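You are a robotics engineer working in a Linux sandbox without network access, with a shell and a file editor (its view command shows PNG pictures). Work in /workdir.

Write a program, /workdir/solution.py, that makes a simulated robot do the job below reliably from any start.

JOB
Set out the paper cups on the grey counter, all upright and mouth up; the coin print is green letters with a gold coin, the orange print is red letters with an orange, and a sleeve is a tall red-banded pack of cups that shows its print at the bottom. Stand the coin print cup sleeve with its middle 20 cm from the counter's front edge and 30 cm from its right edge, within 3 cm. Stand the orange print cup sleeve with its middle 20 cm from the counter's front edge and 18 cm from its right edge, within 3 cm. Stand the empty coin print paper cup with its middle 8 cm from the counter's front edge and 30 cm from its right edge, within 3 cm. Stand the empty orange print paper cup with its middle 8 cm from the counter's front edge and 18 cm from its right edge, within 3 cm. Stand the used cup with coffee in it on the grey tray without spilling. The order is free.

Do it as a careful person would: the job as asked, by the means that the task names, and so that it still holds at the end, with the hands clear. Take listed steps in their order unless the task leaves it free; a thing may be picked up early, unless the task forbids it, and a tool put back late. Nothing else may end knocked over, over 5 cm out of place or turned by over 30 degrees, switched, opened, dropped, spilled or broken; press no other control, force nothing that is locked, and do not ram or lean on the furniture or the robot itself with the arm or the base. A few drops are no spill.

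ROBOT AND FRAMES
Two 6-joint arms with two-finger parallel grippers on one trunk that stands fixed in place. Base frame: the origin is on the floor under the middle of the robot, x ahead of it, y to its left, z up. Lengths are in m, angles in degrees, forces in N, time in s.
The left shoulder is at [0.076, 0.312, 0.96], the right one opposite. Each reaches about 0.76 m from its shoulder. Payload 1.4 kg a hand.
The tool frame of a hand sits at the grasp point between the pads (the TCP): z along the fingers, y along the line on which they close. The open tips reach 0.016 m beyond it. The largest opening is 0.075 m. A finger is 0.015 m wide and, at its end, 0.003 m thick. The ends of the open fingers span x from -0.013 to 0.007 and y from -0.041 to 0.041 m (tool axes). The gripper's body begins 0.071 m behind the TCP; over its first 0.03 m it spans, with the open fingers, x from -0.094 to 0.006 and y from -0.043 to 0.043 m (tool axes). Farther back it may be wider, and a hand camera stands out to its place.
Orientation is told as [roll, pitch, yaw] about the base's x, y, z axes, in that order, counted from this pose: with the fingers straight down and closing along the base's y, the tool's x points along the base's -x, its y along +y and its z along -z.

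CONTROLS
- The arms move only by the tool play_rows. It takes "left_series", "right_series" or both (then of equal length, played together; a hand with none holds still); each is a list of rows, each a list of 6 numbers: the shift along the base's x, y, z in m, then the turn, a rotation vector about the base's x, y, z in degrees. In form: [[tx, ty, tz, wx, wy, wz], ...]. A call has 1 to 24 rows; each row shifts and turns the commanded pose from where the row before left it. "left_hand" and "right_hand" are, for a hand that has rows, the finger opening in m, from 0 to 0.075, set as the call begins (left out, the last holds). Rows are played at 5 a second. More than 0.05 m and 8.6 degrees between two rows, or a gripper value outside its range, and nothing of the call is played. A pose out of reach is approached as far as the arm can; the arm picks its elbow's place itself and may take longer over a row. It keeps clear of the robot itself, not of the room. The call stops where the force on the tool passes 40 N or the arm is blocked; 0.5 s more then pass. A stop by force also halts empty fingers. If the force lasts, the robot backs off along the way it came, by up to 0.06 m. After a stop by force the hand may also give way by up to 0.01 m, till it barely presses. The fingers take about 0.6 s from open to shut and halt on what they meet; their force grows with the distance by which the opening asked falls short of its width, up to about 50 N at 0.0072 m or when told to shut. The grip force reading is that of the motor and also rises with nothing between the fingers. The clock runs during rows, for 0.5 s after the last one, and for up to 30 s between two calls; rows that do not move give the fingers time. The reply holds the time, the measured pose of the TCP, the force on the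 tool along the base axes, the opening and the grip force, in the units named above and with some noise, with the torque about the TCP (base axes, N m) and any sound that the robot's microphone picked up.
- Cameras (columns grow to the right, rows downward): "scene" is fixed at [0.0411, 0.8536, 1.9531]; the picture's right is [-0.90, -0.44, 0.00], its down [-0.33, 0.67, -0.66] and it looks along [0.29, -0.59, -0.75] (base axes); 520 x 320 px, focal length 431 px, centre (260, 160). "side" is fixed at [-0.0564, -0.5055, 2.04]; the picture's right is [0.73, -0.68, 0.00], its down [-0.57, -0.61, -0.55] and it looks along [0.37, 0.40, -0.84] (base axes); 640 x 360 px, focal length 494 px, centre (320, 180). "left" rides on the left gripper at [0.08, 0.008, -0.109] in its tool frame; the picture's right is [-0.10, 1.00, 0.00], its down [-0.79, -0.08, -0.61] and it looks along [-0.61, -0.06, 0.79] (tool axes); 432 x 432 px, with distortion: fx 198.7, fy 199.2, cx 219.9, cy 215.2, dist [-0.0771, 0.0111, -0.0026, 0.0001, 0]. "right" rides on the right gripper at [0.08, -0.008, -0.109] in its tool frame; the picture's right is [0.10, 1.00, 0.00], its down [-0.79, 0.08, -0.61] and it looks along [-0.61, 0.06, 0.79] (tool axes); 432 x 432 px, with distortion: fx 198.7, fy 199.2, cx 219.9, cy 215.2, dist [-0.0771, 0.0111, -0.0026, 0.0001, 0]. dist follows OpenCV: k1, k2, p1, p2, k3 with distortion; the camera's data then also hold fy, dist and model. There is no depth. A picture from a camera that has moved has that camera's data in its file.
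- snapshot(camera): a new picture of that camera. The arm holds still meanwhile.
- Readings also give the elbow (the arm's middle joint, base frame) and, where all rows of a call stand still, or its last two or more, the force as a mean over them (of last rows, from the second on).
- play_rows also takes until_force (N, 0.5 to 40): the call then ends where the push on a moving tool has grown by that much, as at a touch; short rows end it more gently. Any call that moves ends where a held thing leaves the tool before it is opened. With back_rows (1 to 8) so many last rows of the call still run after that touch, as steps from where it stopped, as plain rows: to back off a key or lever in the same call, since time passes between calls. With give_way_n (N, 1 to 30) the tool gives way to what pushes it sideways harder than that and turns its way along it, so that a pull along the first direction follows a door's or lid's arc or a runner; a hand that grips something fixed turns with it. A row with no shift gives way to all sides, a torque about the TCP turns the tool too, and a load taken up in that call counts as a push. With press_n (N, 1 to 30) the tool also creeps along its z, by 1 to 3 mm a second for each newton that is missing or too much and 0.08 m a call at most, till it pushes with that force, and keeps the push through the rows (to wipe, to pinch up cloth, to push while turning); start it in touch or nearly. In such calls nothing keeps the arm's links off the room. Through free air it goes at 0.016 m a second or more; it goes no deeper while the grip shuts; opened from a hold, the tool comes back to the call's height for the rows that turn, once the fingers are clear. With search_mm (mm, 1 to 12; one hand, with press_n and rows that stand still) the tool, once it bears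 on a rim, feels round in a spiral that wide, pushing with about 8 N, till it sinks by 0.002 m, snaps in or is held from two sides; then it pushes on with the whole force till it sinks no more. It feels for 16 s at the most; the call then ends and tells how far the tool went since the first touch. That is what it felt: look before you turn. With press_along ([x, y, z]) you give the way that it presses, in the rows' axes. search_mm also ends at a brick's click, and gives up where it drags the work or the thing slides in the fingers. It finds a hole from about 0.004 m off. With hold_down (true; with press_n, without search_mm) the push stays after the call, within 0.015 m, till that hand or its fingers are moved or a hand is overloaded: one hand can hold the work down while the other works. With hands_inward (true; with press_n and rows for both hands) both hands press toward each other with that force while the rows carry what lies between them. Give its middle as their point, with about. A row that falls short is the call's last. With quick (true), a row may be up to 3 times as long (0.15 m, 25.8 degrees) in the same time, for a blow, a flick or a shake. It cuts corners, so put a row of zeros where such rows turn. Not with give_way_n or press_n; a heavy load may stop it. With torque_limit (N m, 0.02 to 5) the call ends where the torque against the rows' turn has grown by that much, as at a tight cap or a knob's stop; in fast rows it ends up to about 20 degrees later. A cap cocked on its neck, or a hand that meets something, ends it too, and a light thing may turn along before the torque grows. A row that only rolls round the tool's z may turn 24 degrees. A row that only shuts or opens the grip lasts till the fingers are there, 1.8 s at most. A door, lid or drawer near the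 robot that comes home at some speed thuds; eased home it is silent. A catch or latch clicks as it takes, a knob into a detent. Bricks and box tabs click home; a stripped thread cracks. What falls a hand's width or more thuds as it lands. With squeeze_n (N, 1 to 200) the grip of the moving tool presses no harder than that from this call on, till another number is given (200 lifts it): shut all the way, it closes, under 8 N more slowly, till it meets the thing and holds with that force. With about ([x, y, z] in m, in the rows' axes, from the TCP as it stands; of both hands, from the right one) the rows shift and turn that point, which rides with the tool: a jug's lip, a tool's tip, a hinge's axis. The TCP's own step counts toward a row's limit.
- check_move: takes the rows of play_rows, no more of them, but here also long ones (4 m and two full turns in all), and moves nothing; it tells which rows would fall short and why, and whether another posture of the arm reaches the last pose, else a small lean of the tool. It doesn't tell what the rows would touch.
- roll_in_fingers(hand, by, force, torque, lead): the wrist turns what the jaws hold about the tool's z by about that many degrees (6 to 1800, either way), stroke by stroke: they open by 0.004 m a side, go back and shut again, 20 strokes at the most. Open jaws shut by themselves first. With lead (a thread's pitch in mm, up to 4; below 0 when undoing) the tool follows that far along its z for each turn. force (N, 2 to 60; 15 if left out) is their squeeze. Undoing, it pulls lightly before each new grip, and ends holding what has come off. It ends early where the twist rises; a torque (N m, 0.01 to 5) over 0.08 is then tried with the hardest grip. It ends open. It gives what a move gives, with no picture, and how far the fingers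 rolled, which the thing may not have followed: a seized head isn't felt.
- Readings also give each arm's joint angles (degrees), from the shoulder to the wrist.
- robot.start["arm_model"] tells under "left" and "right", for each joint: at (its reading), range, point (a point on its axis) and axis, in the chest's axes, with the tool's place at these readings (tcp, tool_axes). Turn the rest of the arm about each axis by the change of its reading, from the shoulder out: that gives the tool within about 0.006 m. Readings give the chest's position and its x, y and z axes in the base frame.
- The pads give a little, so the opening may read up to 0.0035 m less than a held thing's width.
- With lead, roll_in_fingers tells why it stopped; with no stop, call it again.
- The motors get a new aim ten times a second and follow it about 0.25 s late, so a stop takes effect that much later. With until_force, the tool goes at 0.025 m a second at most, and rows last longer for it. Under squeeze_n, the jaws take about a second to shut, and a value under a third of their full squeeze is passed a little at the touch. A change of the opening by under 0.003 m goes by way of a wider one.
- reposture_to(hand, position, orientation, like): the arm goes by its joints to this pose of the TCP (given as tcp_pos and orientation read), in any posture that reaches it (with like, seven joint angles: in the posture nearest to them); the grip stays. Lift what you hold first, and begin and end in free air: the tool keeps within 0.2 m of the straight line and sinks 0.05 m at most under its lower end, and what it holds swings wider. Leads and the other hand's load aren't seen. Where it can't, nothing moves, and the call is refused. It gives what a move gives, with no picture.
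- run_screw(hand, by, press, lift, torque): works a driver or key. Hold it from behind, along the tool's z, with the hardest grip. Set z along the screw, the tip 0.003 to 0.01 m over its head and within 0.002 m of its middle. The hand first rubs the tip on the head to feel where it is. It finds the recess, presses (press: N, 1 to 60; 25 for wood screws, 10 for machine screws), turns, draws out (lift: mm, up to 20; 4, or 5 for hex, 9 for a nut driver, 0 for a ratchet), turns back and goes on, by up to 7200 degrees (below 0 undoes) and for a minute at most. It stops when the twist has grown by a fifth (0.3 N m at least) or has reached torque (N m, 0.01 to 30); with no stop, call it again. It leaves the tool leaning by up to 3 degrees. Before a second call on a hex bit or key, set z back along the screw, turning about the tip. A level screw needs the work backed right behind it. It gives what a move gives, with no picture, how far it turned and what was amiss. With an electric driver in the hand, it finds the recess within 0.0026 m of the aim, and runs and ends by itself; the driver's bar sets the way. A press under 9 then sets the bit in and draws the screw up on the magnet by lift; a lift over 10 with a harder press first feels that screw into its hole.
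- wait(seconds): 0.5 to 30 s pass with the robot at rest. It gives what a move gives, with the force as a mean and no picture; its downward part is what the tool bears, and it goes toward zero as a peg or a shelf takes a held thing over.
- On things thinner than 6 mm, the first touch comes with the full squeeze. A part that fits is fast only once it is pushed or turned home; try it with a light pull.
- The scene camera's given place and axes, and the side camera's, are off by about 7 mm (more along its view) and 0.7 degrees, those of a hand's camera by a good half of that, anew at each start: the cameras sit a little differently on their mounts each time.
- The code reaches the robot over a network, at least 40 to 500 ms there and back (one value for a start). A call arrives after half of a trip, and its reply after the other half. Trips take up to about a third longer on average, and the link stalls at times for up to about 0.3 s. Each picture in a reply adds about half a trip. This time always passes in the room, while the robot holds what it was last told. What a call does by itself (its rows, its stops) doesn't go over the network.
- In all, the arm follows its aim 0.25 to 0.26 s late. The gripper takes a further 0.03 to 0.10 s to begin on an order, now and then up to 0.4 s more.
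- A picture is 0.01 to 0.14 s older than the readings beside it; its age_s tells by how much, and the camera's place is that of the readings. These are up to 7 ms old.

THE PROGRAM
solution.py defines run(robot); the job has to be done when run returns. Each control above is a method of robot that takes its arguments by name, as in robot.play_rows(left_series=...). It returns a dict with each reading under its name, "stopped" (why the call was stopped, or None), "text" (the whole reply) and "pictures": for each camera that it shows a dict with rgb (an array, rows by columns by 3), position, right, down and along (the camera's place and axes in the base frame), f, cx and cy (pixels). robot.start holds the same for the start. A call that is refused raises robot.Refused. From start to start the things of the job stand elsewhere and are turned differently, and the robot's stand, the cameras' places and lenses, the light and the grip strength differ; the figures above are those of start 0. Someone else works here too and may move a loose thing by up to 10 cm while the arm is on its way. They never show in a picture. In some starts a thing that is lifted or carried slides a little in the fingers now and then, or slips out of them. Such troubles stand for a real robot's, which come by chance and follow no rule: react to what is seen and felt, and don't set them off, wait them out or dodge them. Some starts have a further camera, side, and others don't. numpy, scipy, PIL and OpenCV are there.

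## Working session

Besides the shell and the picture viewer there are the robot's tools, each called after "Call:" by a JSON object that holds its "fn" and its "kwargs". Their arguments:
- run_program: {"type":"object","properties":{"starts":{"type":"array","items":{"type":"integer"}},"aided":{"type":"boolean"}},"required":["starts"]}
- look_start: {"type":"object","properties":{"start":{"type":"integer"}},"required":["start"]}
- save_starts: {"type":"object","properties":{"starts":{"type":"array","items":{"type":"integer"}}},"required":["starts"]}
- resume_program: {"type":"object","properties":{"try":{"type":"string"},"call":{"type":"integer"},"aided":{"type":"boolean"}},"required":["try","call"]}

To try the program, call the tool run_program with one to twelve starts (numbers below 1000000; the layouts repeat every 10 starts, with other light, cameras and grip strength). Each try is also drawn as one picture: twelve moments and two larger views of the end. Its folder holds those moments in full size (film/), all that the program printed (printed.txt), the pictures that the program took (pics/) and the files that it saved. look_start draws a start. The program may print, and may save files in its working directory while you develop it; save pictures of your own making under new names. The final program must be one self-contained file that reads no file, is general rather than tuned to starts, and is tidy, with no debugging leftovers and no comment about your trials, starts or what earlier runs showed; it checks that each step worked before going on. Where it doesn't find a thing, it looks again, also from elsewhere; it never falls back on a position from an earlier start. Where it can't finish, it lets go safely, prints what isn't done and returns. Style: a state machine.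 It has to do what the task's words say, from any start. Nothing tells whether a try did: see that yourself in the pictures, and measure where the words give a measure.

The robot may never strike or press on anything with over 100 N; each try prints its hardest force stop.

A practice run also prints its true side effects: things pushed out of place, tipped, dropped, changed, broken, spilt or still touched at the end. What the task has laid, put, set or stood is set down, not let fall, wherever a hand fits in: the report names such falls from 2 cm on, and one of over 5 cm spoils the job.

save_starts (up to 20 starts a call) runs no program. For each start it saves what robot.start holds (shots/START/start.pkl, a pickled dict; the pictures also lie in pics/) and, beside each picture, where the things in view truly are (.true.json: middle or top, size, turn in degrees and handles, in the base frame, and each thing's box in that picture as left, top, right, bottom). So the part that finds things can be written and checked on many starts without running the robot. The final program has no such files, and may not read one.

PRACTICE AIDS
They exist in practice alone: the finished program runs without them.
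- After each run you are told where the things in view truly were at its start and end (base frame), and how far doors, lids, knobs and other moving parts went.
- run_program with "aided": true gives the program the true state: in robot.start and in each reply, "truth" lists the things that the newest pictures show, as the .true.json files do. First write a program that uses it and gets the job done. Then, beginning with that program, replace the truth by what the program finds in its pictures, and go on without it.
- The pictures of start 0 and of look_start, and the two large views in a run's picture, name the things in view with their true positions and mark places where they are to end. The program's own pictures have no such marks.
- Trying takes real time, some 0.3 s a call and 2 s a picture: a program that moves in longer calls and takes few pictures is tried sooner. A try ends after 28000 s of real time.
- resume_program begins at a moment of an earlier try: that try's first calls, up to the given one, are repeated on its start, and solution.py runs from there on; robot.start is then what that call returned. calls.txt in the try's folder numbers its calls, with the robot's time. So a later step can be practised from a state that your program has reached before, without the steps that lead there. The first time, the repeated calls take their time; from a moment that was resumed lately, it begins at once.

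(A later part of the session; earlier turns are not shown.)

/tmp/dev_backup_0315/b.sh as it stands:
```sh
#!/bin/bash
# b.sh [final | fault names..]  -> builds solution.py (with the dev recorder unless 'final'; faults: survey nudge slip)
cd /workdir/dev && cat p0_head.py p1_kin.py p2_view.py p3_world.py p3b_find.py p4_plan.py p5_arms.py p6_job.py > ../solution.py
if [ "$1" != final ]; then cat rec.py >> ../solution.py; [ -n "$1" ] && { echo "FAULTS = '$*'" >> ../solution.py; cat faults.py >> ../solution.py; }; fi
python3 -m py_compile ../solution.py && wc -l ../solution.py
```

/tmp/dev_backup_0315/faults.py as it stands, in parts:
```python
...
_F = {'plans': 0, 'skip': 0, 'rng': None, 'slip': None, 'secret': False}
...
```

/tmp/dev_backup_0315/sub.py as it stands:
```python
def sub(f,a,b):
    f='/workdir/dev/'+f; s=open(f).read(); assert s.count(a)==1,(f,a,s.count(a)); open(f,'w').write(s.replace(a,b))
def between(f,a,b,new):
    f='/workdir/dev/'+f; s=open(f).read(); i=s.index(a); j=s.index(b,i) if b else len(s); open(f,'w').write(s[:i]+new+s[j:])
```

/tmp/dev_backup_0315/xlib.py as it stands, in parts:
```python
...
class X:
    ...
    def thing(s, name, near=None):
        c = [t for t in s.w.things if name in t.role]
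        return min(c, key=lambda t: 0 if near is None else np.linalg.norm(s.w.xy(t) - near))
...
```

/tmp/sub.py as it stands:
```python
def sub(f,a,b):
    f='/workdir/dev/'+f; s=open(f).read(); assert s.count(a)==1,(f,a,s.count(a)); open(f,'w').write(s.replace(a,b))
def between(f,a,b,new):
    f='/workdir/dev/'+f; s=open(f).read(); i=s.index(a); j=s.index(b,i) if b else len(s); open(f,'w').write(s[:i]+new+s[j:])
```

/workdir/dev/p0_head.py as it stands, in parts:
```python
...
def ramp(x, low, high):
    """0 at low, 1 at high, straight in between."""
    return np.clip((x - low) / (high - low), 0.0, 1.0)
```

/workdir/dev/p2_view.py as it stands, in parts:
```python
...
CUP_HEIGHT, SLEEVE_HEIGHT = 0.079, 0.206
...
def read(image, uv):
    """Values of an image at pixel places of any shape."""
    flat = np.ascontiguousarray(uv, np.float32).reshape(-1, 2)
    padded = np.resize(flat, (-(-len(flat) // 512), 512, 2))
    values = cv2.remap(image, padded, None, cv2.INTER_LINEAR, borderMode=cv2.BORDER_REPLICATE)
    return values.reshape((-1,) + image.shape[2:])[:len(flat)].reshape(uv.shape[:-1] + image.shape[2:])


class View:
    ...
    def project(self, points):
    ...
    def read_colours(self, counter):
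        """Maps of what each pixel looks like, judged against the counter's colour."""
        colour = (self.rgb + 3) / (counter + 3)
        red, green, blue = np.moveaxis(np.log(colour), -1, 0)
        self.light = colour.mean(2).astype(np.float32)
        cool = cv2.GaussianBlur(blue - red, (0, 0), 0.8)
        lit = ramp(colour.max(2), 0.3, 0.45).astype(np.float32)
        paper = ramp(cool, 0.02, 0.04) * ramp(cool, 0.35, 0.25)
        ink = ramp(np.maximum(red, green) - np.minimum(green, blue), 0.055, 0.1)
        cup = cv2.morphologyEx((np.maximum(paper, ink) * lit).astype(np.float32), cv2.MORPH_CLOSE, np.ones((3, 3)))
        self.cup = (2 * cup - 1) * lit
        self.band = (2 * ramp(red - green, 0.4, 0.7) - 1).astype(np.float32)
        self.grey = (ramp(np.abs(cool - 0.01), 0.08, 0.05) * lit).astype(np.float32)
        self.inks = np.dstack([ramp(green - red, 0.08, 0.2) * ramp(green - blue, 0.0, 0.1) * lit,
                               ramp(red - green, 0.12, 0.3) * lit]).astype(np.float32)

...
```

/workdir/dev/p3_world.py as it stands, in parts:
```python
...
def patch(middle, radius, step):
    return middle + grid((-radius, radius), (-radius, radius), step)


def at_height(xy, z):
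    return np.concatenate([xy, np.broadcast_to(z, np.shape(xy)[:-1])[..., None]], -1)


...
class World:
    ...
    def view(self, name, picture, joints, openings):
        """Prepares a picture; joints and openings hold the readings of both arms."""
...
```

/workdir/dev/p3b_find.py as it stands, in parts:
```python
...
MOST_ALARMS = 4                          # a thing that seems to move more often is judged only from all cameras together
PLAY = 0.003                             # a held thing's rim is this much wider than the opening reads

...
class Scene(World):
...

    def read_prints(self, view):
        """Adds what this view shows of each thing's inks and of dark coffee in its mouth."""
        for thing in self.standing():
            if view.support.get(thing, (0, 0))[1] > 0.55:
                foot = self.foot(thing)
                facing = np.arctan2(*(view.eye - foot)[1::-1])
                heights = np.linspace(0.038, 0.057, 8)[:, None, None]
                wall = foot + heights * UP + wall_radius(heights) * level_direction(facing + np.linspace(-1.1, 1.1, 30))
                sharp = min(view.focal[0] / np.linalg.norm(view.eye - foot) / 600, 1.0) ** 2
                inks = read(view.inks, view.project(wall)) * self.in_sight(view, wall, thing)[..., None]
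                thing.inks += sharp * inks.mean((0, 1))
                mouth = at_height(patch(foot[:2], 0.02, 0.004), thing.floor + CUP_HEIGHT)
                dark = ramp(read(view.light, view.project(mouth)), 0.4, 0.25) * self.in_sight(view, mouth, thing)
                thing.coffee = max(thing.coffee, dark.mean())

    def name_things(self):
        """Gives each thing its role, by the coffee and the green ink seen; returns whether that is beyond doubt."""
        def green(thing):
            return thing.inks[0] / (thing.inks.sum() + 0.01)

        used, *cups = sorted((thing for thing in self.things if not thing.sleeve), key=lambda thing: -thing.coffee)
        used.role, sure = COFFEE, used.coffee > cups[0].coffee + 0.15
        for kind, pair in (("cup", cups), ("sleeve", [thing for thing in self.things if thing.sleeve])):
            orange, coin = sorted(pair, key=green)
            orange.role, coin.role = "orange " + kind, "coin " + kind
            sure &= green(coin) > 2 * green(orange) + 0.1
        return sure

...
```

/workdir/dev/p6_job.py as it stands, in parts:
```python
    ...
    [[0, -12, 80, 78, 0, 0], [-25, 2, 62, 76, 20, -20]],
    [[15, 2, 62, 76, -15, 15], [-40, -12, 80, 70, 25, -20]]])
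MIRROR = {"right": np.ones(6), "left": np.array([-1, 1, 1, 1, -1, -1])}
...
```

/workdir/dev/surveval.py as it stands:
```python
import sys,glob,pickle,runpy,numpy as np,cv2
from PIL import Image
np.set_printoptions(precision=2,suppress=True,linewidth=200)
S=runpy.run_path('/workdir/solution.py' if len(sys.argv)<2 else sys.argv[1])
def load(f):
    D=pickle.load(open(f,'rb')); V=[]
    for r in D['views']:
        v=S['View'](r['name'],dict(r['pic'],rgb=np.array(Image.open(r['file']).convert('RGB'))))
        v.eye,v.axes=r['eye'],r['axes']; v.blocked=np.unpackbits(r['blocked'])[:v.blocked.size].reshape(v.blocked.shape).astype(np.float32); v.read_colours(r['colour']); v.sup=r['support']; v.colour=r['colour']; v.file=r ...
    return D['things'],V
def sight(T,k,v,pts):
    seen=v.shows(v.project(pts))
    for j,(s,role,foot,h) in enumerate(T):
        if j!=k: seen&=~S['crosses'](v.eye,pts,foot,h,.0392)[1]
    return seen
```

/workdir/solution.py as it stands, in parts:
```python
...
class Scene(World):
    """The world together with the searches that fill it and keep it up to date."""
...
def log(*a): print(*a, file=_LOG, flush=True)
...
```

```bash
cd /workdir/dev; python3 - <<'E'
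from sub import *
sub('p3b_find.py','''                mouth = at_height(patch(foot[:2], 0.02, 0.004), thing.floor + CUP_HEIGHT)
                dark = ramp(read(view.light, view.project(mouth)), 0.4, 0.25) * self.in_sight(view, mouth, thing)
                thing.coffee = max(thing.coffee, dark.mean())
''','''                thing.coffee = max(thing.coffee, self.darkness_in(view, thing))
''')
sub('p3b_find.py','''    def read_prints(self, view):
''','''    def darkness_in(self, view, thing):
        """How dark and colourless a cup is inside, against its own wall, where this view would see the surface of coffee."""
        offsets = patch(np.zeros(2), 0.03, 0.0025)
        offsets = offsets[np.linalg.norm(offsets, axis=1) < 0.03]
        mouth = at_height(self.xy(thing) + offsets, thing.floor + CUP_HEIGHT)
        rays, uv = mouth - view.eye, view.project(mouth)
        on_surface = np.linalg.norm(offsets + rays[:, :2] * COFFEE_DEPTH / np.maximum(-rays[:, 2:], 0.001), axis=1) < 0.028
        dark = ramp(read(view.glow, uv) / np.percentile(read(view.light, uv), 90), 0.78, 0.52)
        dark = dark[on_surface & self.in_sight(view, mouth, thing)]
        return dark.sum() / (len(dark) + 10)

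    def read_prints(self, view):
''')
sub('p3b_find.py','used.coffee > cups[0].coffee + 0.15','used.coffee > cups[0].coffee + 0.25')
sub('p3b_find.py','''PLAY = 0.003  ''','''COFFEE_DEPTH = 0.026                     # the coffee stands about this far below the rim
PLAY = 0.003  ''')
sub('p2_view.py','''        self.light = colour.mean(2).astype(np.float32)
''','''        self.light = colour.mean(2).astype(np.float32)
        self.glow = (2 * colour.max(2) - colour.min(2)).astype(np.float32)   # low only where it is dark and has no colour
''')
sub('p6_job.py','[[15, 2, 62, 76, -15, 15], [-40','[[8, 18, 37, 81, -8, 8], [-40')
E
./b.sh; cat > /tmp/cf7.py <<'E'
import sys; sys.path.insert(0,'/workdir/dev')
from surveval import *
class W:
    def __init__(s,T): s.T=T
    def xy(s,t): return s.T[t.k][2][:2]
    def in_sight(s,v,p,t): return sight(s.T,t.k,v,p)
class Th: floor=.9
res=[]
for f in sorted(glob.glob('/workdir/dev/surv/*.pkl')):
    T,V=load(f); w=W(T); sc={}
    for k,(s,role,foot,h) in enumerate(T):
        if s: continue
        t=Th(); t.k=k
        sc[role]=max(S['Scene'].darkness_in(w,v,t) for v in V if v.sup[k][1]>.55)
    res.append((sc['used cup'],max(sc['coin cup'],sc['orange cup'])))
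r=np.array(res); print(np.sort(r[:,0])[:8],np.sort(r[:,1])[-8:],np.sort(r[:,0]-r[:,1])[:8])
E
python3 /tmp/cf7.py; cat faults.py | head -40; ls /workdir /workdir/runs 2>/dev/null | tail -30
```

```text
1768 ../solution.py
[0.74  0.797 0.797 0.798 0.799 0.799 0.804 0.811] [0.072 0.087 0.089 0.147 0.15  0.186 0.223 0.225] [0.727 0.727 0.729 0.736 0.737 0.739 0.742 0.775]
# ================= DEV ONLY: fault injection =================
_F = {'plans': 0, 'skip': 0, 'rng': None, 'slip': None, 'secret': False}
def _rng(job):
    if _F['rng'] is None: _F['rng'] = np.random.default_rng(int(job.robot.start['pictures']['scene']['rgb'].sum()) % 99991)
    return _F['rng']
if 'survey' in FAULTS:
    MOST_SURVEYS = 12
    _ret = Job.retreat
    def _retreat(self):
        _ret(self); log('   FAULT forced survey'); return State.SURVEY
    Job.retreat = _retreat
if 'nudge' in FAULTS:
    _plan, _lk = Job.plan, Job.look
    def _plan2(self):
        st = _plan(self); r = _rng(self); _F['plans'] += 1
        if 'when' not in _F: _F['when'] = set(r.choice([1, 2, 3, 4, 5, 6], 2, replace=False))
        if st is not State.REACH or _F['plans'] not in _F['when']: return st
        move, planner, w = self.move, self.planner, self.world
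        for _ in range(60):
            thing = move.thing if r.random() < 0.6 else w.things[r.integers(5)]; old = w.xy(thing)
            new = rounded(old + r.uniform(0.04, 0.1) * level_direction(np.float64(r.uniform(0, 6.283)))[:2]); a = np.array(new)
            if min(np.linalg.norm(a - w.xy(o)) for o in w.things if o is not thing) < 0.095 or w.from_edges(a).min() < 0.05 or -0.04 < w.tray_room(a) < 0.06 or w.from_edges(a)[0] > 0.36 or (w.from_edges(a)[0] > 0.26 and w.from_edges(a)[1] < 0.3): continue
            if any(planner.options(planner.places, thing, new, 0.011)): break
        else: return st
        log('   FAULT nudge', thing.role, old, '->', a, 'target' if thing is move.thing else 'other')
        self.move = planner.transfer(thing, new, 0.011); s = State.REACH
        while s is not State.PLAN: s = getattr(self, s.name.lower())()
        self.tried.pop(); w.put(thing, old, 0.002); self.move = move; _F['skip'] = int(r.integers(3)); log('   FAULT armed, blind looks', _F['skip'])
        return st
    def _look2(self, *c):
        if _F['skip']: _F['skip'] -= 1; return [], 0.0
        return _lk(self, *c)
    Job.plan, Job.look = _plan2, _look2
if 'slip' in FAULTS:
    _ct, _gr = Job.carry_through, Job.grasp
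    def _grasp2(self):
        r = _rng(self); _F['plans'] += 1
        if 'when' not in _F: _F['when'] = set(r.choice([1, 2, 3, 4, 5, 6], 2, replace=False))
        _F['slip'] = int(r.integers(2)) + 1 if _F['plans'] in _F['when'] else None
        return _gr(self)
036_start84
036_start85
037_start86
037_start87
037_start88
037_start89
037_start90
037_start91
038_start90
038_start92
038_start93
038_start94
038_start95
039_start100
039_start101
039_start102
039_start103
039_start104
039_start105
039_start106
040_start101
041_start101
042_start101
042_start107
042_start108
042_start109
042_start110
042_start52
042_start77
042_start90
```

View /workdir/start0/pics/000_scene.png

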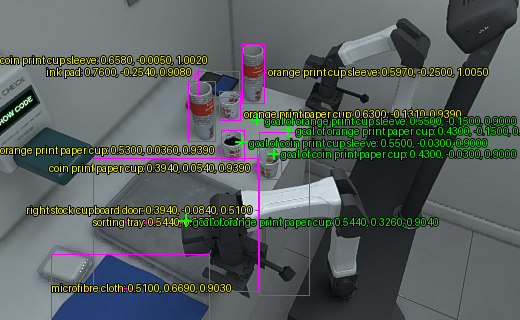

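```bash
cd /workdir/dev; cat b.sh; cat >> faults.py <<'E'
if 'round2' in FAULTS:
    _nt = Scene.name_things
    def _nt2(self):
        r = _nt(self); _F['n'] = _F.get('n', 0) + 1
        log('   FAULT round', _F['n'], r, [(t.role, round(float(t.coffee), 2)) for t in self.things if not t.sleeve])
        return r and _F['n'] > 1
    Scene.name_things = _nt2
E
./b.sh round2; tail -12 ../solution.py
```

```text
#!/bin/bash
# b.sh [final | fault names..]  -> builds solution.py (with the dev recorder unless 'final'; faults: survey nudge slip)
cd /workdir/dev && cat p0_head.py p1_kin.py p2_view.py p3_world.py p3b_find.py p4_plan.py p5_arms.py p6_job.py > ../solution.py
if [ "$1" != final ]; then cat rec.py >> ../solution.py; [ -n "$1" ] && { echo "FAULTS = '$*'" >> ../solution.py; cat faults.py >> ../solution.py; }; fi
python3 -m py_compile ../solution.py && wc -l ../solution.py
1825 ../solution.py
        log('   FAULT slip', self.move.thing.role); self.arms.open_fingers(side)
        if _rng(self).random() < 0.5:
            log('   FAULT regrip'); self.arms.set_fingers(side, SHUT, squeeze_n=SLEEVE_SQUEEZE if self.move.thing.sleeve else CUP_SQUEEZE)
        raise Stopped('fault: slipped')
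    Job.grasp, Job.carry_through = _grasp2, _carry2
if 'round2' in FAULTS:
    _nt = Scene.name_things
    def _nt2(self):
        r = _nt(self); _F['n'] = _F.get('n', 0) + 1
        log('   FAULT round', _F['n'], r, [(t.role, round(float(t.coffee), 2)) for t in self.things if not t.sleeve])
        return r and _F['n'] > 1
    Scene.name_things = _nt2
```

Call:
{"fn": "run_program", "kwargs": {"starts": [107,108,79,94], "aided": true}}

```text
start 107: the program ran to its end; ended at 371 s after 263 calls; force stops 0; side effects: none; picture: runs/043_start107/film.png
truly, at the start (base frame, m): orange print paper cup middle [0.604, -0.02, 0.939], turned -90.0 degrees; tray top [0.61, 0.221, 0.904], turned 180.0 degrees; orange print paper cup middle [0.686, -0.166, 0.939], turned -103.0 degrees; service counter top [0.43, 0.34, 0.9], turned -90.0 degrees; coin print paper cup middle [0.452, -0.018, 0.939], turned 77.0 degrees; coin print cup sleeve middle [0.705, -0.063, 1.002], turned 15.0 degrees; orange print cup sleeve middle [0.658, -0.3, 1.005], turned -148.0 degrees; microfibre cloth middle [0.46, 0.569, 0.903], its own corners [[0.295, 0.739, 0.903], [0.293, 0.415, 0.904], [0.616, 0.407, 0.903], [0.618, 0.729, 0.905]], 100% lying open
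truly, at the end (base frame, m): orange print paper cup middle [0.522, 0.184, 0.943], turned -126.0 degrees; tray top [0.61, 0.221, 0.904], turned 180.0 degrees; orange print paper cup middle [0.378, -0.249, 0.939], turned -102.0 degrees; service counter top [0.43, 0.34, 0.9], turned -90.0 degrees; coin print paper cup middle [0.379, -0.13, 0.939], turned 77.0 degrees; coin print cup sleeve middle [0.499, -0.132, 1.002], turned -20.0 degrees; orange print cup sleeve middle [0.5, -0.248, 1.005], turned -135.0 degrees; microfibre cloth middle [0.46, 0.569, 0.903], its own corners [[0.295, 0.739, 0.903], [0.293, 0.415, 0.904], [0.616, 0.407, 0.903], [0.618, 0.729, 0.905]], 100% lying open
truly, parts that move: right stock cupboard door turns from 0 (shut) to 108 (open) degrees: 0 at the start, 0 to 0 on the way, 0 at the end; light switch rocker turns from -7 (shut) to 7 (open) degrees: 7 at the start, 7 to 7 on the way, 7 at the end
All five things stand in their places.

start 108: the program ran to its end; ended at 342 s after 253 calls; force stops 0; side effects: none; picture: runs/043_start108/film.png
truly, at the start (base frame, m): orange print paper cup middle [0.551, -0.011, 0.939], turned 81.0 degrees; tray top [0.523, 0.257, 0.904], turned 3.0 degrees; orange print paper cup middle [0.635, -0.159, 0.939], turned 59.0 degrees; service counter top [0.48, 0.39, 0.9], turned -90.0 degrees; coin print paper cup middle [0.448, -0.01, 0.939], turned 101.0 degrees; coin print cup sleeve middle [0.675, -0.031, 1.002], turned 48.0 degrees; orange print cup sleeve middle [0.607, -0.303, 1.005], turned -96.0 degrees; microfibre cloth middle [0.51, 0.619, 0.903], its own corners [[0.345, 0.789, 0.903], [0.343, 0.465, 0.904], [0.666, 0.457, 0.903], [0.668, 0.779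, 0.905]], 100% lying open; sorting tray middle [0.523, 0.257, 0.911], turned 3.0 degrees; right stock cupboard door middle [0.394, -0.134, 0.51], turned to 0.0 degrees (shut 0.0, open 108.0); ink pad middle [0.76, -0.301, 0.908], turned -90.0 degrees
truly, at the end (base frame, m): orange print paper cup middle [0.528, 0.214, 0.943], turned 83.0 degrees; tray top [0.523, 0.257, 0.904], turned 3.0 degrees; orange print paper cup middle [0.432, -0.197, 0.939], turned 90.0 degrees; service counter top [0.48, 0.39, 0.9], turned -90.0 degrees; coin print paper cup middle [0.425, -0.078, 0.939], turned 100.0 degrees; coin print cup sleeve middle [0.549, -0.084, 1.002], turned 18.0 degrees; orange print cup sleeve middle [0.548, -0.196, 1.005], turned -72.0 degrees; sorting tray middle [0.523, 0.257, 0.911], turned 3.0 degrees
truly, parts that move: right stock cupboard door turns from 0 (shut) to 108 (open) degrees: 0 at the start, 0 to 0 on the way, 0 at the end; light switch rocker turns from -7 (shut) to 7 (open) degrees: 7 at the start, 7 to 7 on the way, 7 at the end
All five things stand in their places.

start 79: the program ran to its end; ended at 309 s after 263 calls; force stops 0; side effects: none; picture: runs/043_start79/film.png
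truly, at the start (base frame, m): orange print paper cup middle [0.586, 0.02, 0.939], turned -140.0 degrees; tray top [0.568, 0.264, 0.904], turned -175.0 degrees; orange print paper cup middle [0.66, -0.11, 0.939], turned 108.0 degrees; service counter top [0.48, 0.39, 0.9], turned -90.0 degrees; coin print paper cup middle [0.435, 0.01, 0.939], turned 142.0 degrees; coin print cup sleeve middle [0.703, -0.01, 1.002], turned -90.0 degrees; orange print cup sleeve middle [0.635, -0.26, 1.005], turned 171.0 degrees; microfibre cloth middle [0.51, 0.619, 0.903], its own corners [[0.345, 0.789, 0.903], [0.343, 0.465, 0.904], [0.666, 0.457, 0.903], [0.668, 0.779, 0.905]], 100% lying open; sorting tray middle [0.568, 0.264, 0.911], turned -175.0 degrees; right stock cupboard door middle [0.394, -0.134, 0.51], turned to 0.0 degrees (shut 0.0, open 108.0)
truly, at the end (base frame, m): orange print paper cup middle [0.524, 0.213, 0.943], turned -179.0 degrees; tray top [0.568, 0.264, 0.904], turned -175.0 degrees; orange print paper cup middle [0.428, -0.199, 0.939], turned 128.0 degrees; service counter top [0.48, 0.39, 0.9], turned -90.0 degrees; coin print paper cup middle [0.431, -0.083, 0.939], turned 142.0 degrees; coin print cup sleeve middle [0.551, -0.079, 1.002], turned -46.0 degrees; orange print cup sleeve middle [0.55, -0.199, 1.005], turned 179.0 degrees; sorting tray middle [0.568, 0.264, 0.911], turned -175.0 degrees
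truly, parts that move: right stock cupboard door turns from 0 (shut) to 108 (open) degrees: 0 at the start, 0 to 0 on the way, 0 at the end; light switch rocker turns from -7 (shut) to 7 (open) degrees: 7 at the start, 7 to 7 on the way, 7 at the end
All five things stand in their places.

start 94: the program ran to its end; ended at 340 s after 268 calls; force stops 0; side effects: none; picture: runs/043_start94/film.png
truly, at the start (base frame, m): 
truly, at the end (base frame, m): orange print paper cup middle [0.556, 0.184, 0.943], turned -120.0 degrees; tray top [0.559, 0.225, 0.904], turned 1.0 degrees; orange print paper cup middle [0.38, -0.25, 0.939], turned -133.0 degrees; service counter top [0.43, 0.34, 0.9], turned -90.0 degrees; coin print paper cup middle [0.38, -0.128, 0.939], turned 109.0 degrees; coin print cup sleeve middle [0.499, -0.126, 1.002], turned -76.0 degrees; orange print cup sleeve middle [0.5, -0.251, 1.005], turned -128.0 degrees; sorting tray middle [0.559, 0.225, 0.911], turned 1.0 degrees; microfibre cloth middle [0.46, 0.569, 0.903], its own corners [[0.295, 0.739, 0.903], [0.293, 0.415, 0.904], [0.616, 0.407, 0.903], [0.618, 0.729, 0.905]], 100% lying open
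truly, parts that move: right stock cupboard door turns from 0 (shut) to 108 (open) degrees: 0 at the start, 0 to 0 on the way, 0 at the end; light switch rocker turns from -7 (shut) to 7 (open) degrees: 7 at the start, 7 to 7 on the way, 7 at the end
All five things stand in their places.
```

```bash
cd /workdir; grep -h "FAULT round" runs/043_*/log.txt; head -40 runs/043_start107/calls.txt | cut -c1-160; ls runs/043_start107/pics | head -20
```

```text
   FAULT round 1 True [('coin cup', 0.0), ('used cup', 0.74), ('orange cup', 0.0)]
   FAULT round 2 True [('coin cup', 0.0), ('used cup', 0.75), ('orange cup', 0.0)]
   FAULT round 1 True [('coin cup', 0.0), ('used cup', 0.88), ('orange cup', 0.0)]
   FAULT round 2 True [('coin cup', 0.0), ('used cup', 0.96), ('orange cup', 0.0)]
   FAULT round 1 True [('coin cup', 0.01), ('used cup', 0.81), ('orange cup', 0.0)]
   FAULT round 2 True [('coin cup', 0.01), ('used cup', 0.96), ('orange cup', 0.03)]
   FAULT round 1 True [('coin cup', 0.06), ('orange cup', 0.01), ('used cup', 0.93)]
   FAULT round 2 True [('coin cup', 0.06), ('orange cup', 0.01), ('used cup', 0.93)]
1 2.1 s play_rows
2 4.8 s play_rows
3 7.0 s play_rows
4 9.8 s play_rows
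5 10.0 s snapshot
6 10.4 s snapshot
7 10.9 s snapshot
8 14.8 s play_rows
9 15.1 s snapshot
10 17.0 s play_rows
11 17.3 s snapshot
12 20.1 s play_rows
13 22.0 s play_rows
14 22.3 s snapshot
15 24.3 s play_rows
16 24.5 s snapshot
17 26.9 s play_rows
18 35.7 s snapshot
19 38.1 s play_rows
20 38.3 s snapshot
21 40.8 s play_rows
22 42.5 s play_rows
23 42.8 s snapshot
24 44.8 s play_rows
25 58.8 s snapshot
26 59.2 s snapshot
27 59.6 s snapshot
28 66.3 s play_rows
29 66.6 s snapshot
30 67.0 s snapshot
31 69.5 s play_rows
32 69.8 s snapshot
33 70.2 s snapshot
34 71.9 s play_rows
35 72.2 s snapshot
36 72.6 s snapshot
37 74.8 s play_rows
38 75.0 s snapshot
39 75.4 s snapshot
40 78.3 s play_rows
000_left.json
000_left.png
000_right.json
000_right.png
000_scene.json
000_scene.png
000_side.json
000_side.png
006_scene.json
006_scene.png
007_left.json
007_left.png
008_right.json
008_right.png
010_left.json
010_left.png
013_left.json
013_left.png
017_right.json
017_right.png
```

View /workdir/runs/043_start107/film.png

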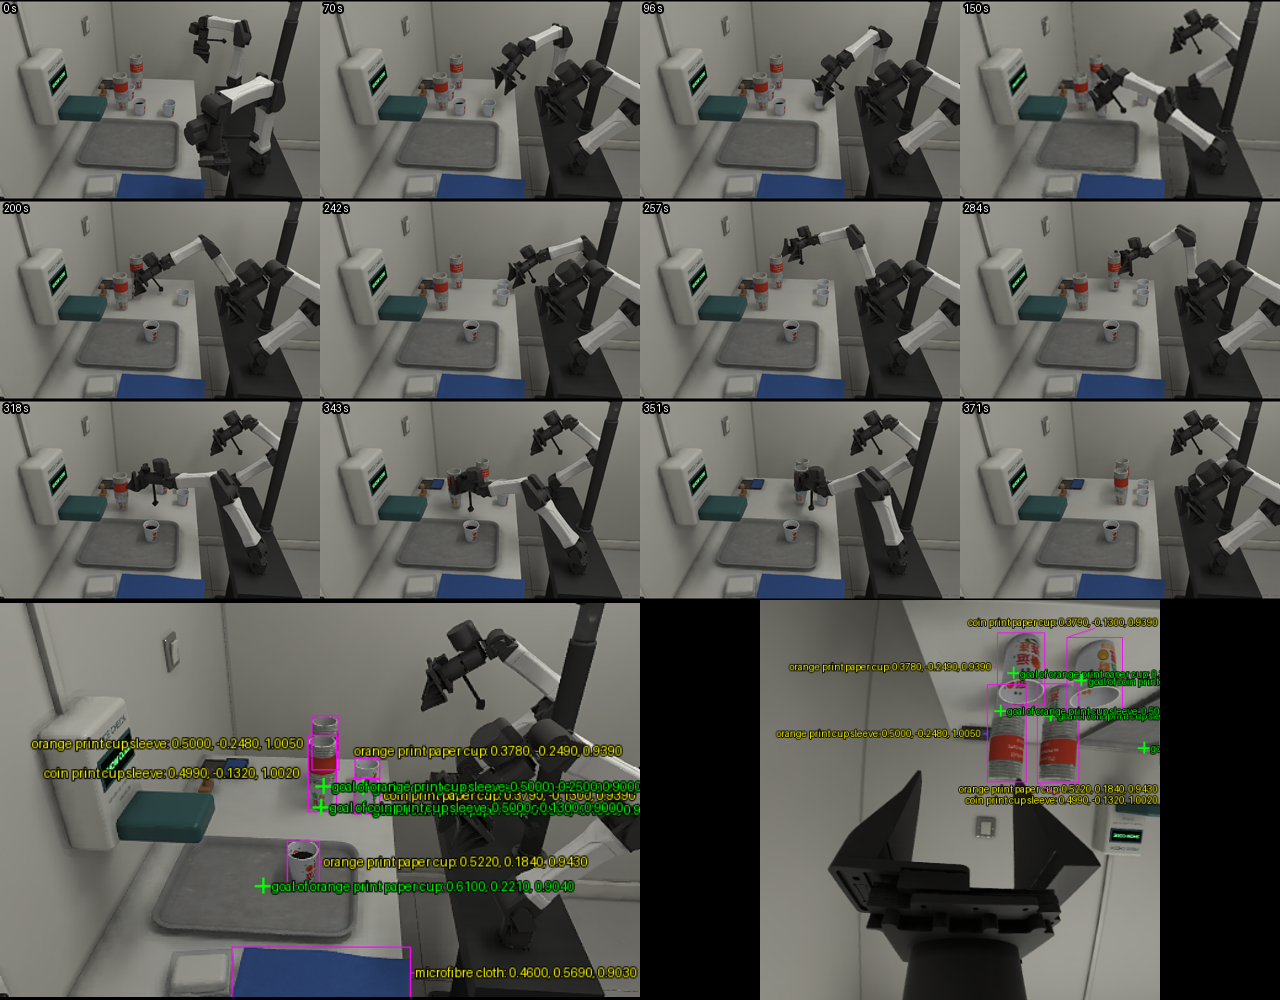

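```bash
cd /workdir/dev; python3 - <<'E'
from sub import *
sub('p6_job.py','[[8, 18, 37, 81, -8, 8], [-40','[[15, 2, 62, 76, -15, 15], [-40')
E
./b.sh final; cp ../solution.py final_candidate_2.py; awk '{ if (length($0)>m) m=length($0) } END {print m}' ../solution.py; grep -n -i -E "debug|trial|start [0-9]|truth|open\(|pickle|log\(.*['\"]" ../solution.py; python3 -m pyflakes ../solution.py 2>&1 | head
```

```text
1696 ../solution.py
133
1309:    def is_open(self, side):
1313:        return self.width(side) > SHUT + 0.004 and not self.is_open(side)
1346:            if self.is_open(side):
python3.13: No module named pyflakes
```

Call:
{"fn": "run_program", "kwargs": {"starts": [111,112,113,114,115,116,117,118]}}

```text
start 111: the program ran to its end; ended at 291 s after 241 calls; force stops 0; side effects: none; picture: runs/044_start111/film.png
truly, at the start (base frame, m): orange print paper cup middle [0.512, 0.03, 0.939], turned -90.0 degrees; tray top [0.689, 0.255, 0.904], turned -4.0 degrees; orange print paper cup middle [0.583, -0.111, 0.939], turned -131.0 degrees; service counter top [0.48, 0.39, 0.9], turned -90.0 degrees; coin print paper cup middle [0.397, 0.037, 0.939], turned 163.0 degrees; coin print cup sleeve middle [0.631, 0.013, 1.002], turned -154.0 degrees; orange print cup sleeve middle [0.579, -0.27, 1.005], turned -43.0 degrees; microfibre cloth middle [0.51, 0.619, 0.903], its own corners [[0.345, 0.789, 0.903], [0.343, 0.465, 0.904], [0.666, 0.457, 0.903], [0.668, 0.779, 0.905]], 100% lying open; sorting tray middle [0.689, 0.255, 0.911], turned -4.0 degrees; left stock cupboard door middle [0.394, 0.314, 0.51], turned to 0.0 degrees (shut 0.0, open 108.0); ink pad middle [0.732, -0.27, 0.908], turned -90.0 degrees; right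 stock cupboard door middle [0.394, -0.134, 0.51], turned to 0.0 degrees (shut 0.0, open 108.0)
truly, at the end (base frame, m): orange print paper cup middle [0.595, 0.205, 0.943], turned -76.0 degrees; tray top [0.689, 0.255, 0.904], turned -4.0 degrees; orange print paper cup middle [0.432, -0.199, 0.939], turned -132.0 degrees; service counter top [0.48, 0.39, 0.9], turned -90.0 degrees; coin print paper cup middle [0.433, -0.078, 0.939], turned 158.0 degrees; coin print cup sleeve middle [0.556, -0.079, 1.002], turned 152.0 degrees; orange print cup sleeve middle [0.551, -0.197, 1.005], turned -30.0 degrees
truly, parts that move: left stock cupboard door turns from 0 (shut) to 108 (open) degrees: 0 at the start, 0 to 0 on the way, 0 at the end; right stock cupboard door turns from 0 (shut) to 108 (open) degrees: 0 at the start, 0 to 0 on the way, 0 at the end; light switch rocker turns from -7 (shut) to 7 (open) degrees: 7 at the start, 7 to 7 on the way, 7 at the end
All five things stand in their places.

start 112: the program ran to its end; ended at 344 s after 299 calls; force stops 0; side effects: none; picture: runs/044_start112/film.png
truly, at the start (base frame, m): orange print paper cup middle [0.569, -0.037, 0.939], turned -158.0 degrees; tray top [0.631, 0.211, 0.904], turned -6.0 degrees; orange print paper cup middle [0.673, -0.208, 0.939], turned 176.0 degrees; service counter top [0.48, 0.34, 0.9], turned -90.0 degrees; coin print paper cup middle [0.465, -0.02, 0.939], turned -90.0 degrees; coin print cup sleeve middle [0.697, -0.074, 1.002], turned 39.0 degrees; orange print cup sleeve middle [0.647, -0.319, 1.005], turned -105.0 degrees; microfibre cloth middle [0.51, 0.569, 0.903], its own corners [[0.345, 0.739, 0.903], [0.343, 0.415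, 0.904], [0.666, 0.407, 0.903], [0.668, 0.729, 0.905]], 100% lying open; sorting tray middle [0.631, 0.211, 0.911], turned -6.0 degrees; left stock cupboard door middle [0.394, 0.264, 0.51], turned to 0.0 degrees (shut 0.0, open 108.0); right stock cupboard door middle [0.394, -0.184, 0.51], turned to 0.0 degrees (shut 0.0, open 108.0)
truly, at the end (base frame, m): orange print paper cup middle [0.53, 0.182, 0.943], turned -143.0 degrees; tray top [0.631, 0.211, 0.904], turned -6.0 degrees; orange print paper cup middle [0.43, -0.251, 0.939], turned -139.0 degrees; service counter top [0.48, 0.34, 0.9], turned -90.0 degrees; coin print paper cup middle [0.429, -0.127, 0.939], turned -90.0 degrees; coin print cup sleeve middle [0.547, -0.128, 1.002], turned 0.0 degrees; orange print cup sleeve middle [0.547, -0.247, 1.005], turned -80.0 degrees; microfibre cloth middle [0.51, 0.569, 0.903], its own corners [[0.345, 0.739, 0.903], [0.343, 0.415, 0.904], [0.666, 0.407, 0.903], [0.668, 0.729, 0.905]], 100% lying open
truly, parts that move: left stock cupboard door turns from 0 (shut) to 108 (open) degrees: 0 at the start, 0 to 0 on the way, 0 at the end; right stock cupboard door turns from 0 (shut) to 108 (open) degrees: 0 at the start, 0 to 0 on the way, 0 at the end; light switch rocker turns from -7 (shut) to 7 (open) degrees: 7 at the start, 7 to 7 on the way, 7 at the end
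All five things stand in their places.

start 113: the program ran to its end; ended at 382 s after 247 calls; force stops 0; side effects: none; picture: runs/044_start113/film.png
truly, at the start (base frame, m): orange print paper cup middle [0.561, 0.013, 0.939], turned -156.0 degrees; tray top [0.677, 0.27, 0.904], turned -176.0 degrees; orange print paper cup middle [0.673, -0.105, 0.939], turned 96.0 degrees; service counter top [0.48, 0.39, 0.9], turned -90.0 degrees; coin print paper cup middle [0.448, 0.008, 0.939], turned 82.0 degrees; coin print cup sleeve middle [0.699, -0.01, 1.002], turned -90.0 degrees; orange print cup sleeve middle [0.647, -0.248, 1.005], turned -105.0 degrees; sorting tray middle [0.677, 0.27, 0.911], turned -176.0 degrees; microfibre cloth middle [0.51, 0.619, 0.903], its own corners [[0.345, 0.789, 0.903], [0.343, 0.465, 0.904], [0.666, 0.457, 0.903], [0.668, 0.779, 0.905]], 100% lying open; left stock cupboard door middle [0.394, 0.314, 0.51], turned to 0.0 degrees (shut 0.0, open 108.0); right stock cupboard door middle [0.394, -0.134, 0.51], turned to 0.0 degrees (shut 0.0, open 108.0)
truly, at the end (base frame, m): orange print paper cup middle [0.591, 0.217, 0.943], turned -136.0 degrees; tray top [0.677, 0.27, 0.904], turned -176.0 degrees; orange print paper cup middle [0.431, -0.197, 0.939], turned 116.0 degrees; service counter top [0.48, 0.39, 0.9], turned -90.0 degrees; coin print paper cup middle [0.426, -0.082, 0.939], turned 85.0 degrees; coin print cup sleeve middle [0.55, -0.075, 1.002], turned -46.0 degrees; orange print cup sleeve middle [0.549, -0.195, 1.005], turned -91.0 degrees
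truly, parts that move: left stock cupboard door turns from 0 (shut) to 108 (open) degrees: 0 at the start, 0 to 0 on the way, 0 at the end; right stock cupboard door turns from 0 (shut) to 108 (open) degrees: 0 at the start, 0 to 0 on the way, 0 at the end; light switch rocker turns from -7 (shut) to 7 (open) degrees: 7 at the start, 7 to 7 on the way, 7 at the end
All five things stand in their places.

start 114: the program ran to its end; ended at 303 s after 259 calls; force stops 0; side effects: none; picture: runs/044_start114/film.png
truly, at the start (base frame, m): 
truly, at the end (base frame, m): orange print paper cup middle [0.562, 0.179, 0.943], turned -112.0 degrees; tray top [0.559, 0.225, 0.904], turned 1.0 degrees; orange print paper cup middle [0.383, -0.25, 0.939], turned -121.0 degrees; service counter top [0.43, 0.34, 0.9], turned -90.0 degrees; coin print paper cup middle [0.377, -0.131, 0.939], turned 111.0 degrees; coin print cup sleeve middle [0.507, -0.128, 1.002], turned -79.0 degrees; orange print cup sleeve middle [0.5, -0.246, 1.005], turned -128.0 degrees; sorting tray middle [0.559, 0.225, 0.911], turned 1.0 degrees; microfibre cloth middle [0.46, 0.569, 0.903], its own corners [[0.295, 0.739, 0.903], [0.293, 0.415, 0.904], [0.616, 0.407, 0.903], [0.618, 0.729, 0.905]], 100% lying open
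truly, parts that move: right stock cupboard door turns from 0 (shut) to 108 (open) degrees: 0 at the start, 0 to 0 on the way, 0 at the end; light switch rocker turns from -7 (shut) to 7 (open) degrees: 7 at the start, 7 to 7 on the way, 7 at the end
All five things stand in their places.

start 115: the program ran to its end; ended at 290 s after 254 calls; force stops 0; side effects: none; picture: runs/044_start115/film.png
truly, at the start (base frame, m): 
truly, at the end (base frame, m): orange print paper cup middle [0.607, 0.175, 0.943], turned -135.0 degrees; tray top [0.656, 0.21, 0.904], turned 0.0 degrees; orange print paper cup middle [0.378, -0.249, 0.939], turned 149.0 degrees; service counter top [0.43, 0.34, 0.9], turned -90.0 degrees; coin print paper cup middle [0.378, -0.128, 0.939], turned -165.0 degrees; coin print cup sleeve middle [0.501, -0.125, 1.002], turned 68.0 degrees; orange print cup sleeve middle [0.5, -0.246, 1.005], turned 15.0 degrees; microfibre cloth middle [0.46, 0.569, 0.903], its own corners [[0.295, 0.739, 0.903], [0.293, 0.415, 0.904], [0.616, 0.407, 0.903], [0.618, 0.729, 0.905]], 100% lying open
truly, parts that move: right stock cupboard door turns from 0 (shut) to 108 (open) degrees: 0 at the start, 0 to 0 on the way, 0 at the end; light switch rocker turns from -7 (shut) to 7 (open) degrees: 7 at the start, 7 to 7 on the way, 7 at the end
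All five things stand in their places.

start 116: the program ran to its end; ended at 375 s after 260 calls; force stops 0; side effects: none; picture: runs/044_start116/film.png
truly, at the start (base frame, m): orange print paper cup middle [0.591, 0.28, 0.939], turned -90.0 degrees; tray top [0.603, 0.529, 0.904], turned 2.0 degrees; orange print paper cup middle [0.703, 0.093, 0.939], turned -169.0 degrees; service counter top [0.43, 0.64, 0.9], turned -90.0 degrees; coin print paper cup middle [0.477, 0.264, 0.939], turned -96.0 degrees; coin print cup sleeve middle [0.714, 0.229, 1.002], turned 165.0 degrees; orange print cup sleeve middle [0.675, -0.059, 1.005], turned -6.0 degrees; sorting tray middle [0.603, 0.529, 0.911], turned 2.0 degrees
truly, at the end (base frame, m): orange print paper cup middle [0.521, 0.468, 0.943], turned -75.0 degrees; tray top [0.603, 0.529, 0.904], turned 2.0 degrees; orange print paper cup middle [0.378, 0.051, 0.939], turned 166.0 degrees; service counter top [0.43, 0.64, 0.9], turned -90.0 degrees; coin print paper cup middle [0.381, 0.168, 0.939], turned -96.0 degrees; coin print cup sleeve middle [0.506, 0.167, 1.002], turned 144.0 degrees; orange print cup sleeve middle [0.5, 0.051, 1.005], turned 18.0 degrees
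truly, parts that move: light switch rocker turns from -7 (shut) to 7 (open) degrees: 7 at the start, 7 to 7 on the way, 7 at the end; right stock cupboard door turns from 0 (shut) to 108 (open) degrees: 0 at the start, 0 to 0 on the way, 0 at the end
All five things stand in their places.

start 117: the program ran to its end; ended at 340 s after 304 calls; force stops 0; side effects: none; picture: runs/044_start117/film.png
truly, at the start (base frame, m): orange print paper cup middle [0.604, -0.02, 0.939], turned -90.0 degrees; tray top [0.61, 0.221, 0.904], turned 180.0 degrees; orange print paper cup middle [0.686, -0.166, 0.939], turned -103.0 degrees; service counter top [0.43, 0.34, 0.9], turned -90.0 degrees; coin print paper cup middle [0.452, -0.018, 0.939], turned 77.0 degrees; coin print cup sleeve middle [0.705, -0.063, 1.002], turned 15.0 degrees; orange print cup sleeve middle [0.658, -0.3, 1.005], turned -148.0 degrees; microfibre cloth middle [0.46, 0.569, 0.903], its own corners [[0.295, 0.739, 0.903], [0.293, 0.415, 0.904], [0.616, 0.407, 0.903], [0.618, 0.729, 0.905]], 100% lying open
truly, at the end (base frame, m): orange print paper cup middle [0.518, 0.17, 0.943], turned -68.0 degrees; tray top [0.61, 0.221, 0.904], turned 180.0 degrees; orange print paper cup middle [0.378, -0.247, 0.939], turned -84.0 degrees; service counter top [0.43, 0.34, 0.9], turned -90.0 degrees; coin print paper cup middle [0.384, -0.13, 0.939], turned 78.0 degrees; coin print cup sleeve middle [0.504, -0.124, 1.002], turned 72.0 degrees; orange print cup sleeve middle [0.501, -0.245, 1.005], turned -135.0 degrees; microfibre cloth middle [0.46, 0.569, 0.903], its own corners [[0.295, 0.739, 0.903], [0.293, 0.415, 0.904], [0.616, 0.407, 0.903], [0.618, 0.729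, 0.905]], 100% lying open
truly, parts that move: right stock cupboard door turns from 0 (shut) to 108 (open) degrees: 0 at the start, 0 to 0 on the way, 0 at the end; light switch rocker turns from -7 (shut) to 7 (open) degrees: 7 at the start, 7 to 7 on the way, 7 at the end
All five things stand in their places.

start 118: the program ran to its end; ended at 315 s after 246 calls; force stops 0; side effects: none; picture: runs/044_start118/film.png
truly, at the start (base frame, m): orange print paper cup middle [0.551, -0.011, 0.939], turned 81.0 degrees; tray top [0.523, 0.257, 0.904], turned 3.0 degrees; orange print paper cup middle [0.635, -0.159, 0.939], turned 59.0 degrees; service counter top [0.48, 0.39, 0.9], turned -90.0 degrees; coin print paper cup middle [0.448, -0.01, 0.939], turned 101.0 degrees; coin print cup sleeve middle [0.675, -0.031, 1.002], turned 48.0 degrees; orange print cup sleeve middle [0.607, -0.303, 1.005], turned -96.0 degrees; microfibre cloth middle [0.51, 0.619, 0.903], its own corners [[0.345, 0.789, 0.903], [0.343, 0.465, 0.904], [0.666, 0.457, 0.903], [0.668, 0.779, 0.905]], 100% lying open; sorting tray middle [0.523, 0.257, 0.911], turned 3.0 degrees; right stock cupboard door middle [0.394, -0.134, 0.51], turned to 0.0 degrees (shut 0.0, open 108.0); ink pad middle [0.76, -0.301, 0.908], turned -90.0 degrees
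truly, at the end (base frame, m): orange print paper cup middle [0.523, 0.207, 0.943], turned 81.0 degrees; tray top [0.523, 0.257, 0.904], turned 3.0 degrees; orange print paper cup middle [0.432, -0.198, 0.939], turned 66.0 degrees; service counter top [0.48, 0.39, 0.9], turned -90.0 degrees; coin print paper cup middle [0.43, -0.081, 0.939], turned 99.0 degrees; coin print cup sleeve middle [0.551, -0.078, 1.002], turned 132.0 degrees; orange print cup sleeve middle [0.55, -0.198, 1.005], turned -76.0 degrees; sorting tray middle [0.523, 0.257, 0.911], turned 3.0 degrees
truly, parts that move: right stock cupboard door turns from 0 (shut) to 108 (open) degrees: 0 at the start, 0 to 0 on the way, 0 at the end; light switch rocker turns from -7 (shut) to 7 (open) degrees: 7 at the start, 7 to 7 on the way, 7 at the end
All five things stand in their places.
```

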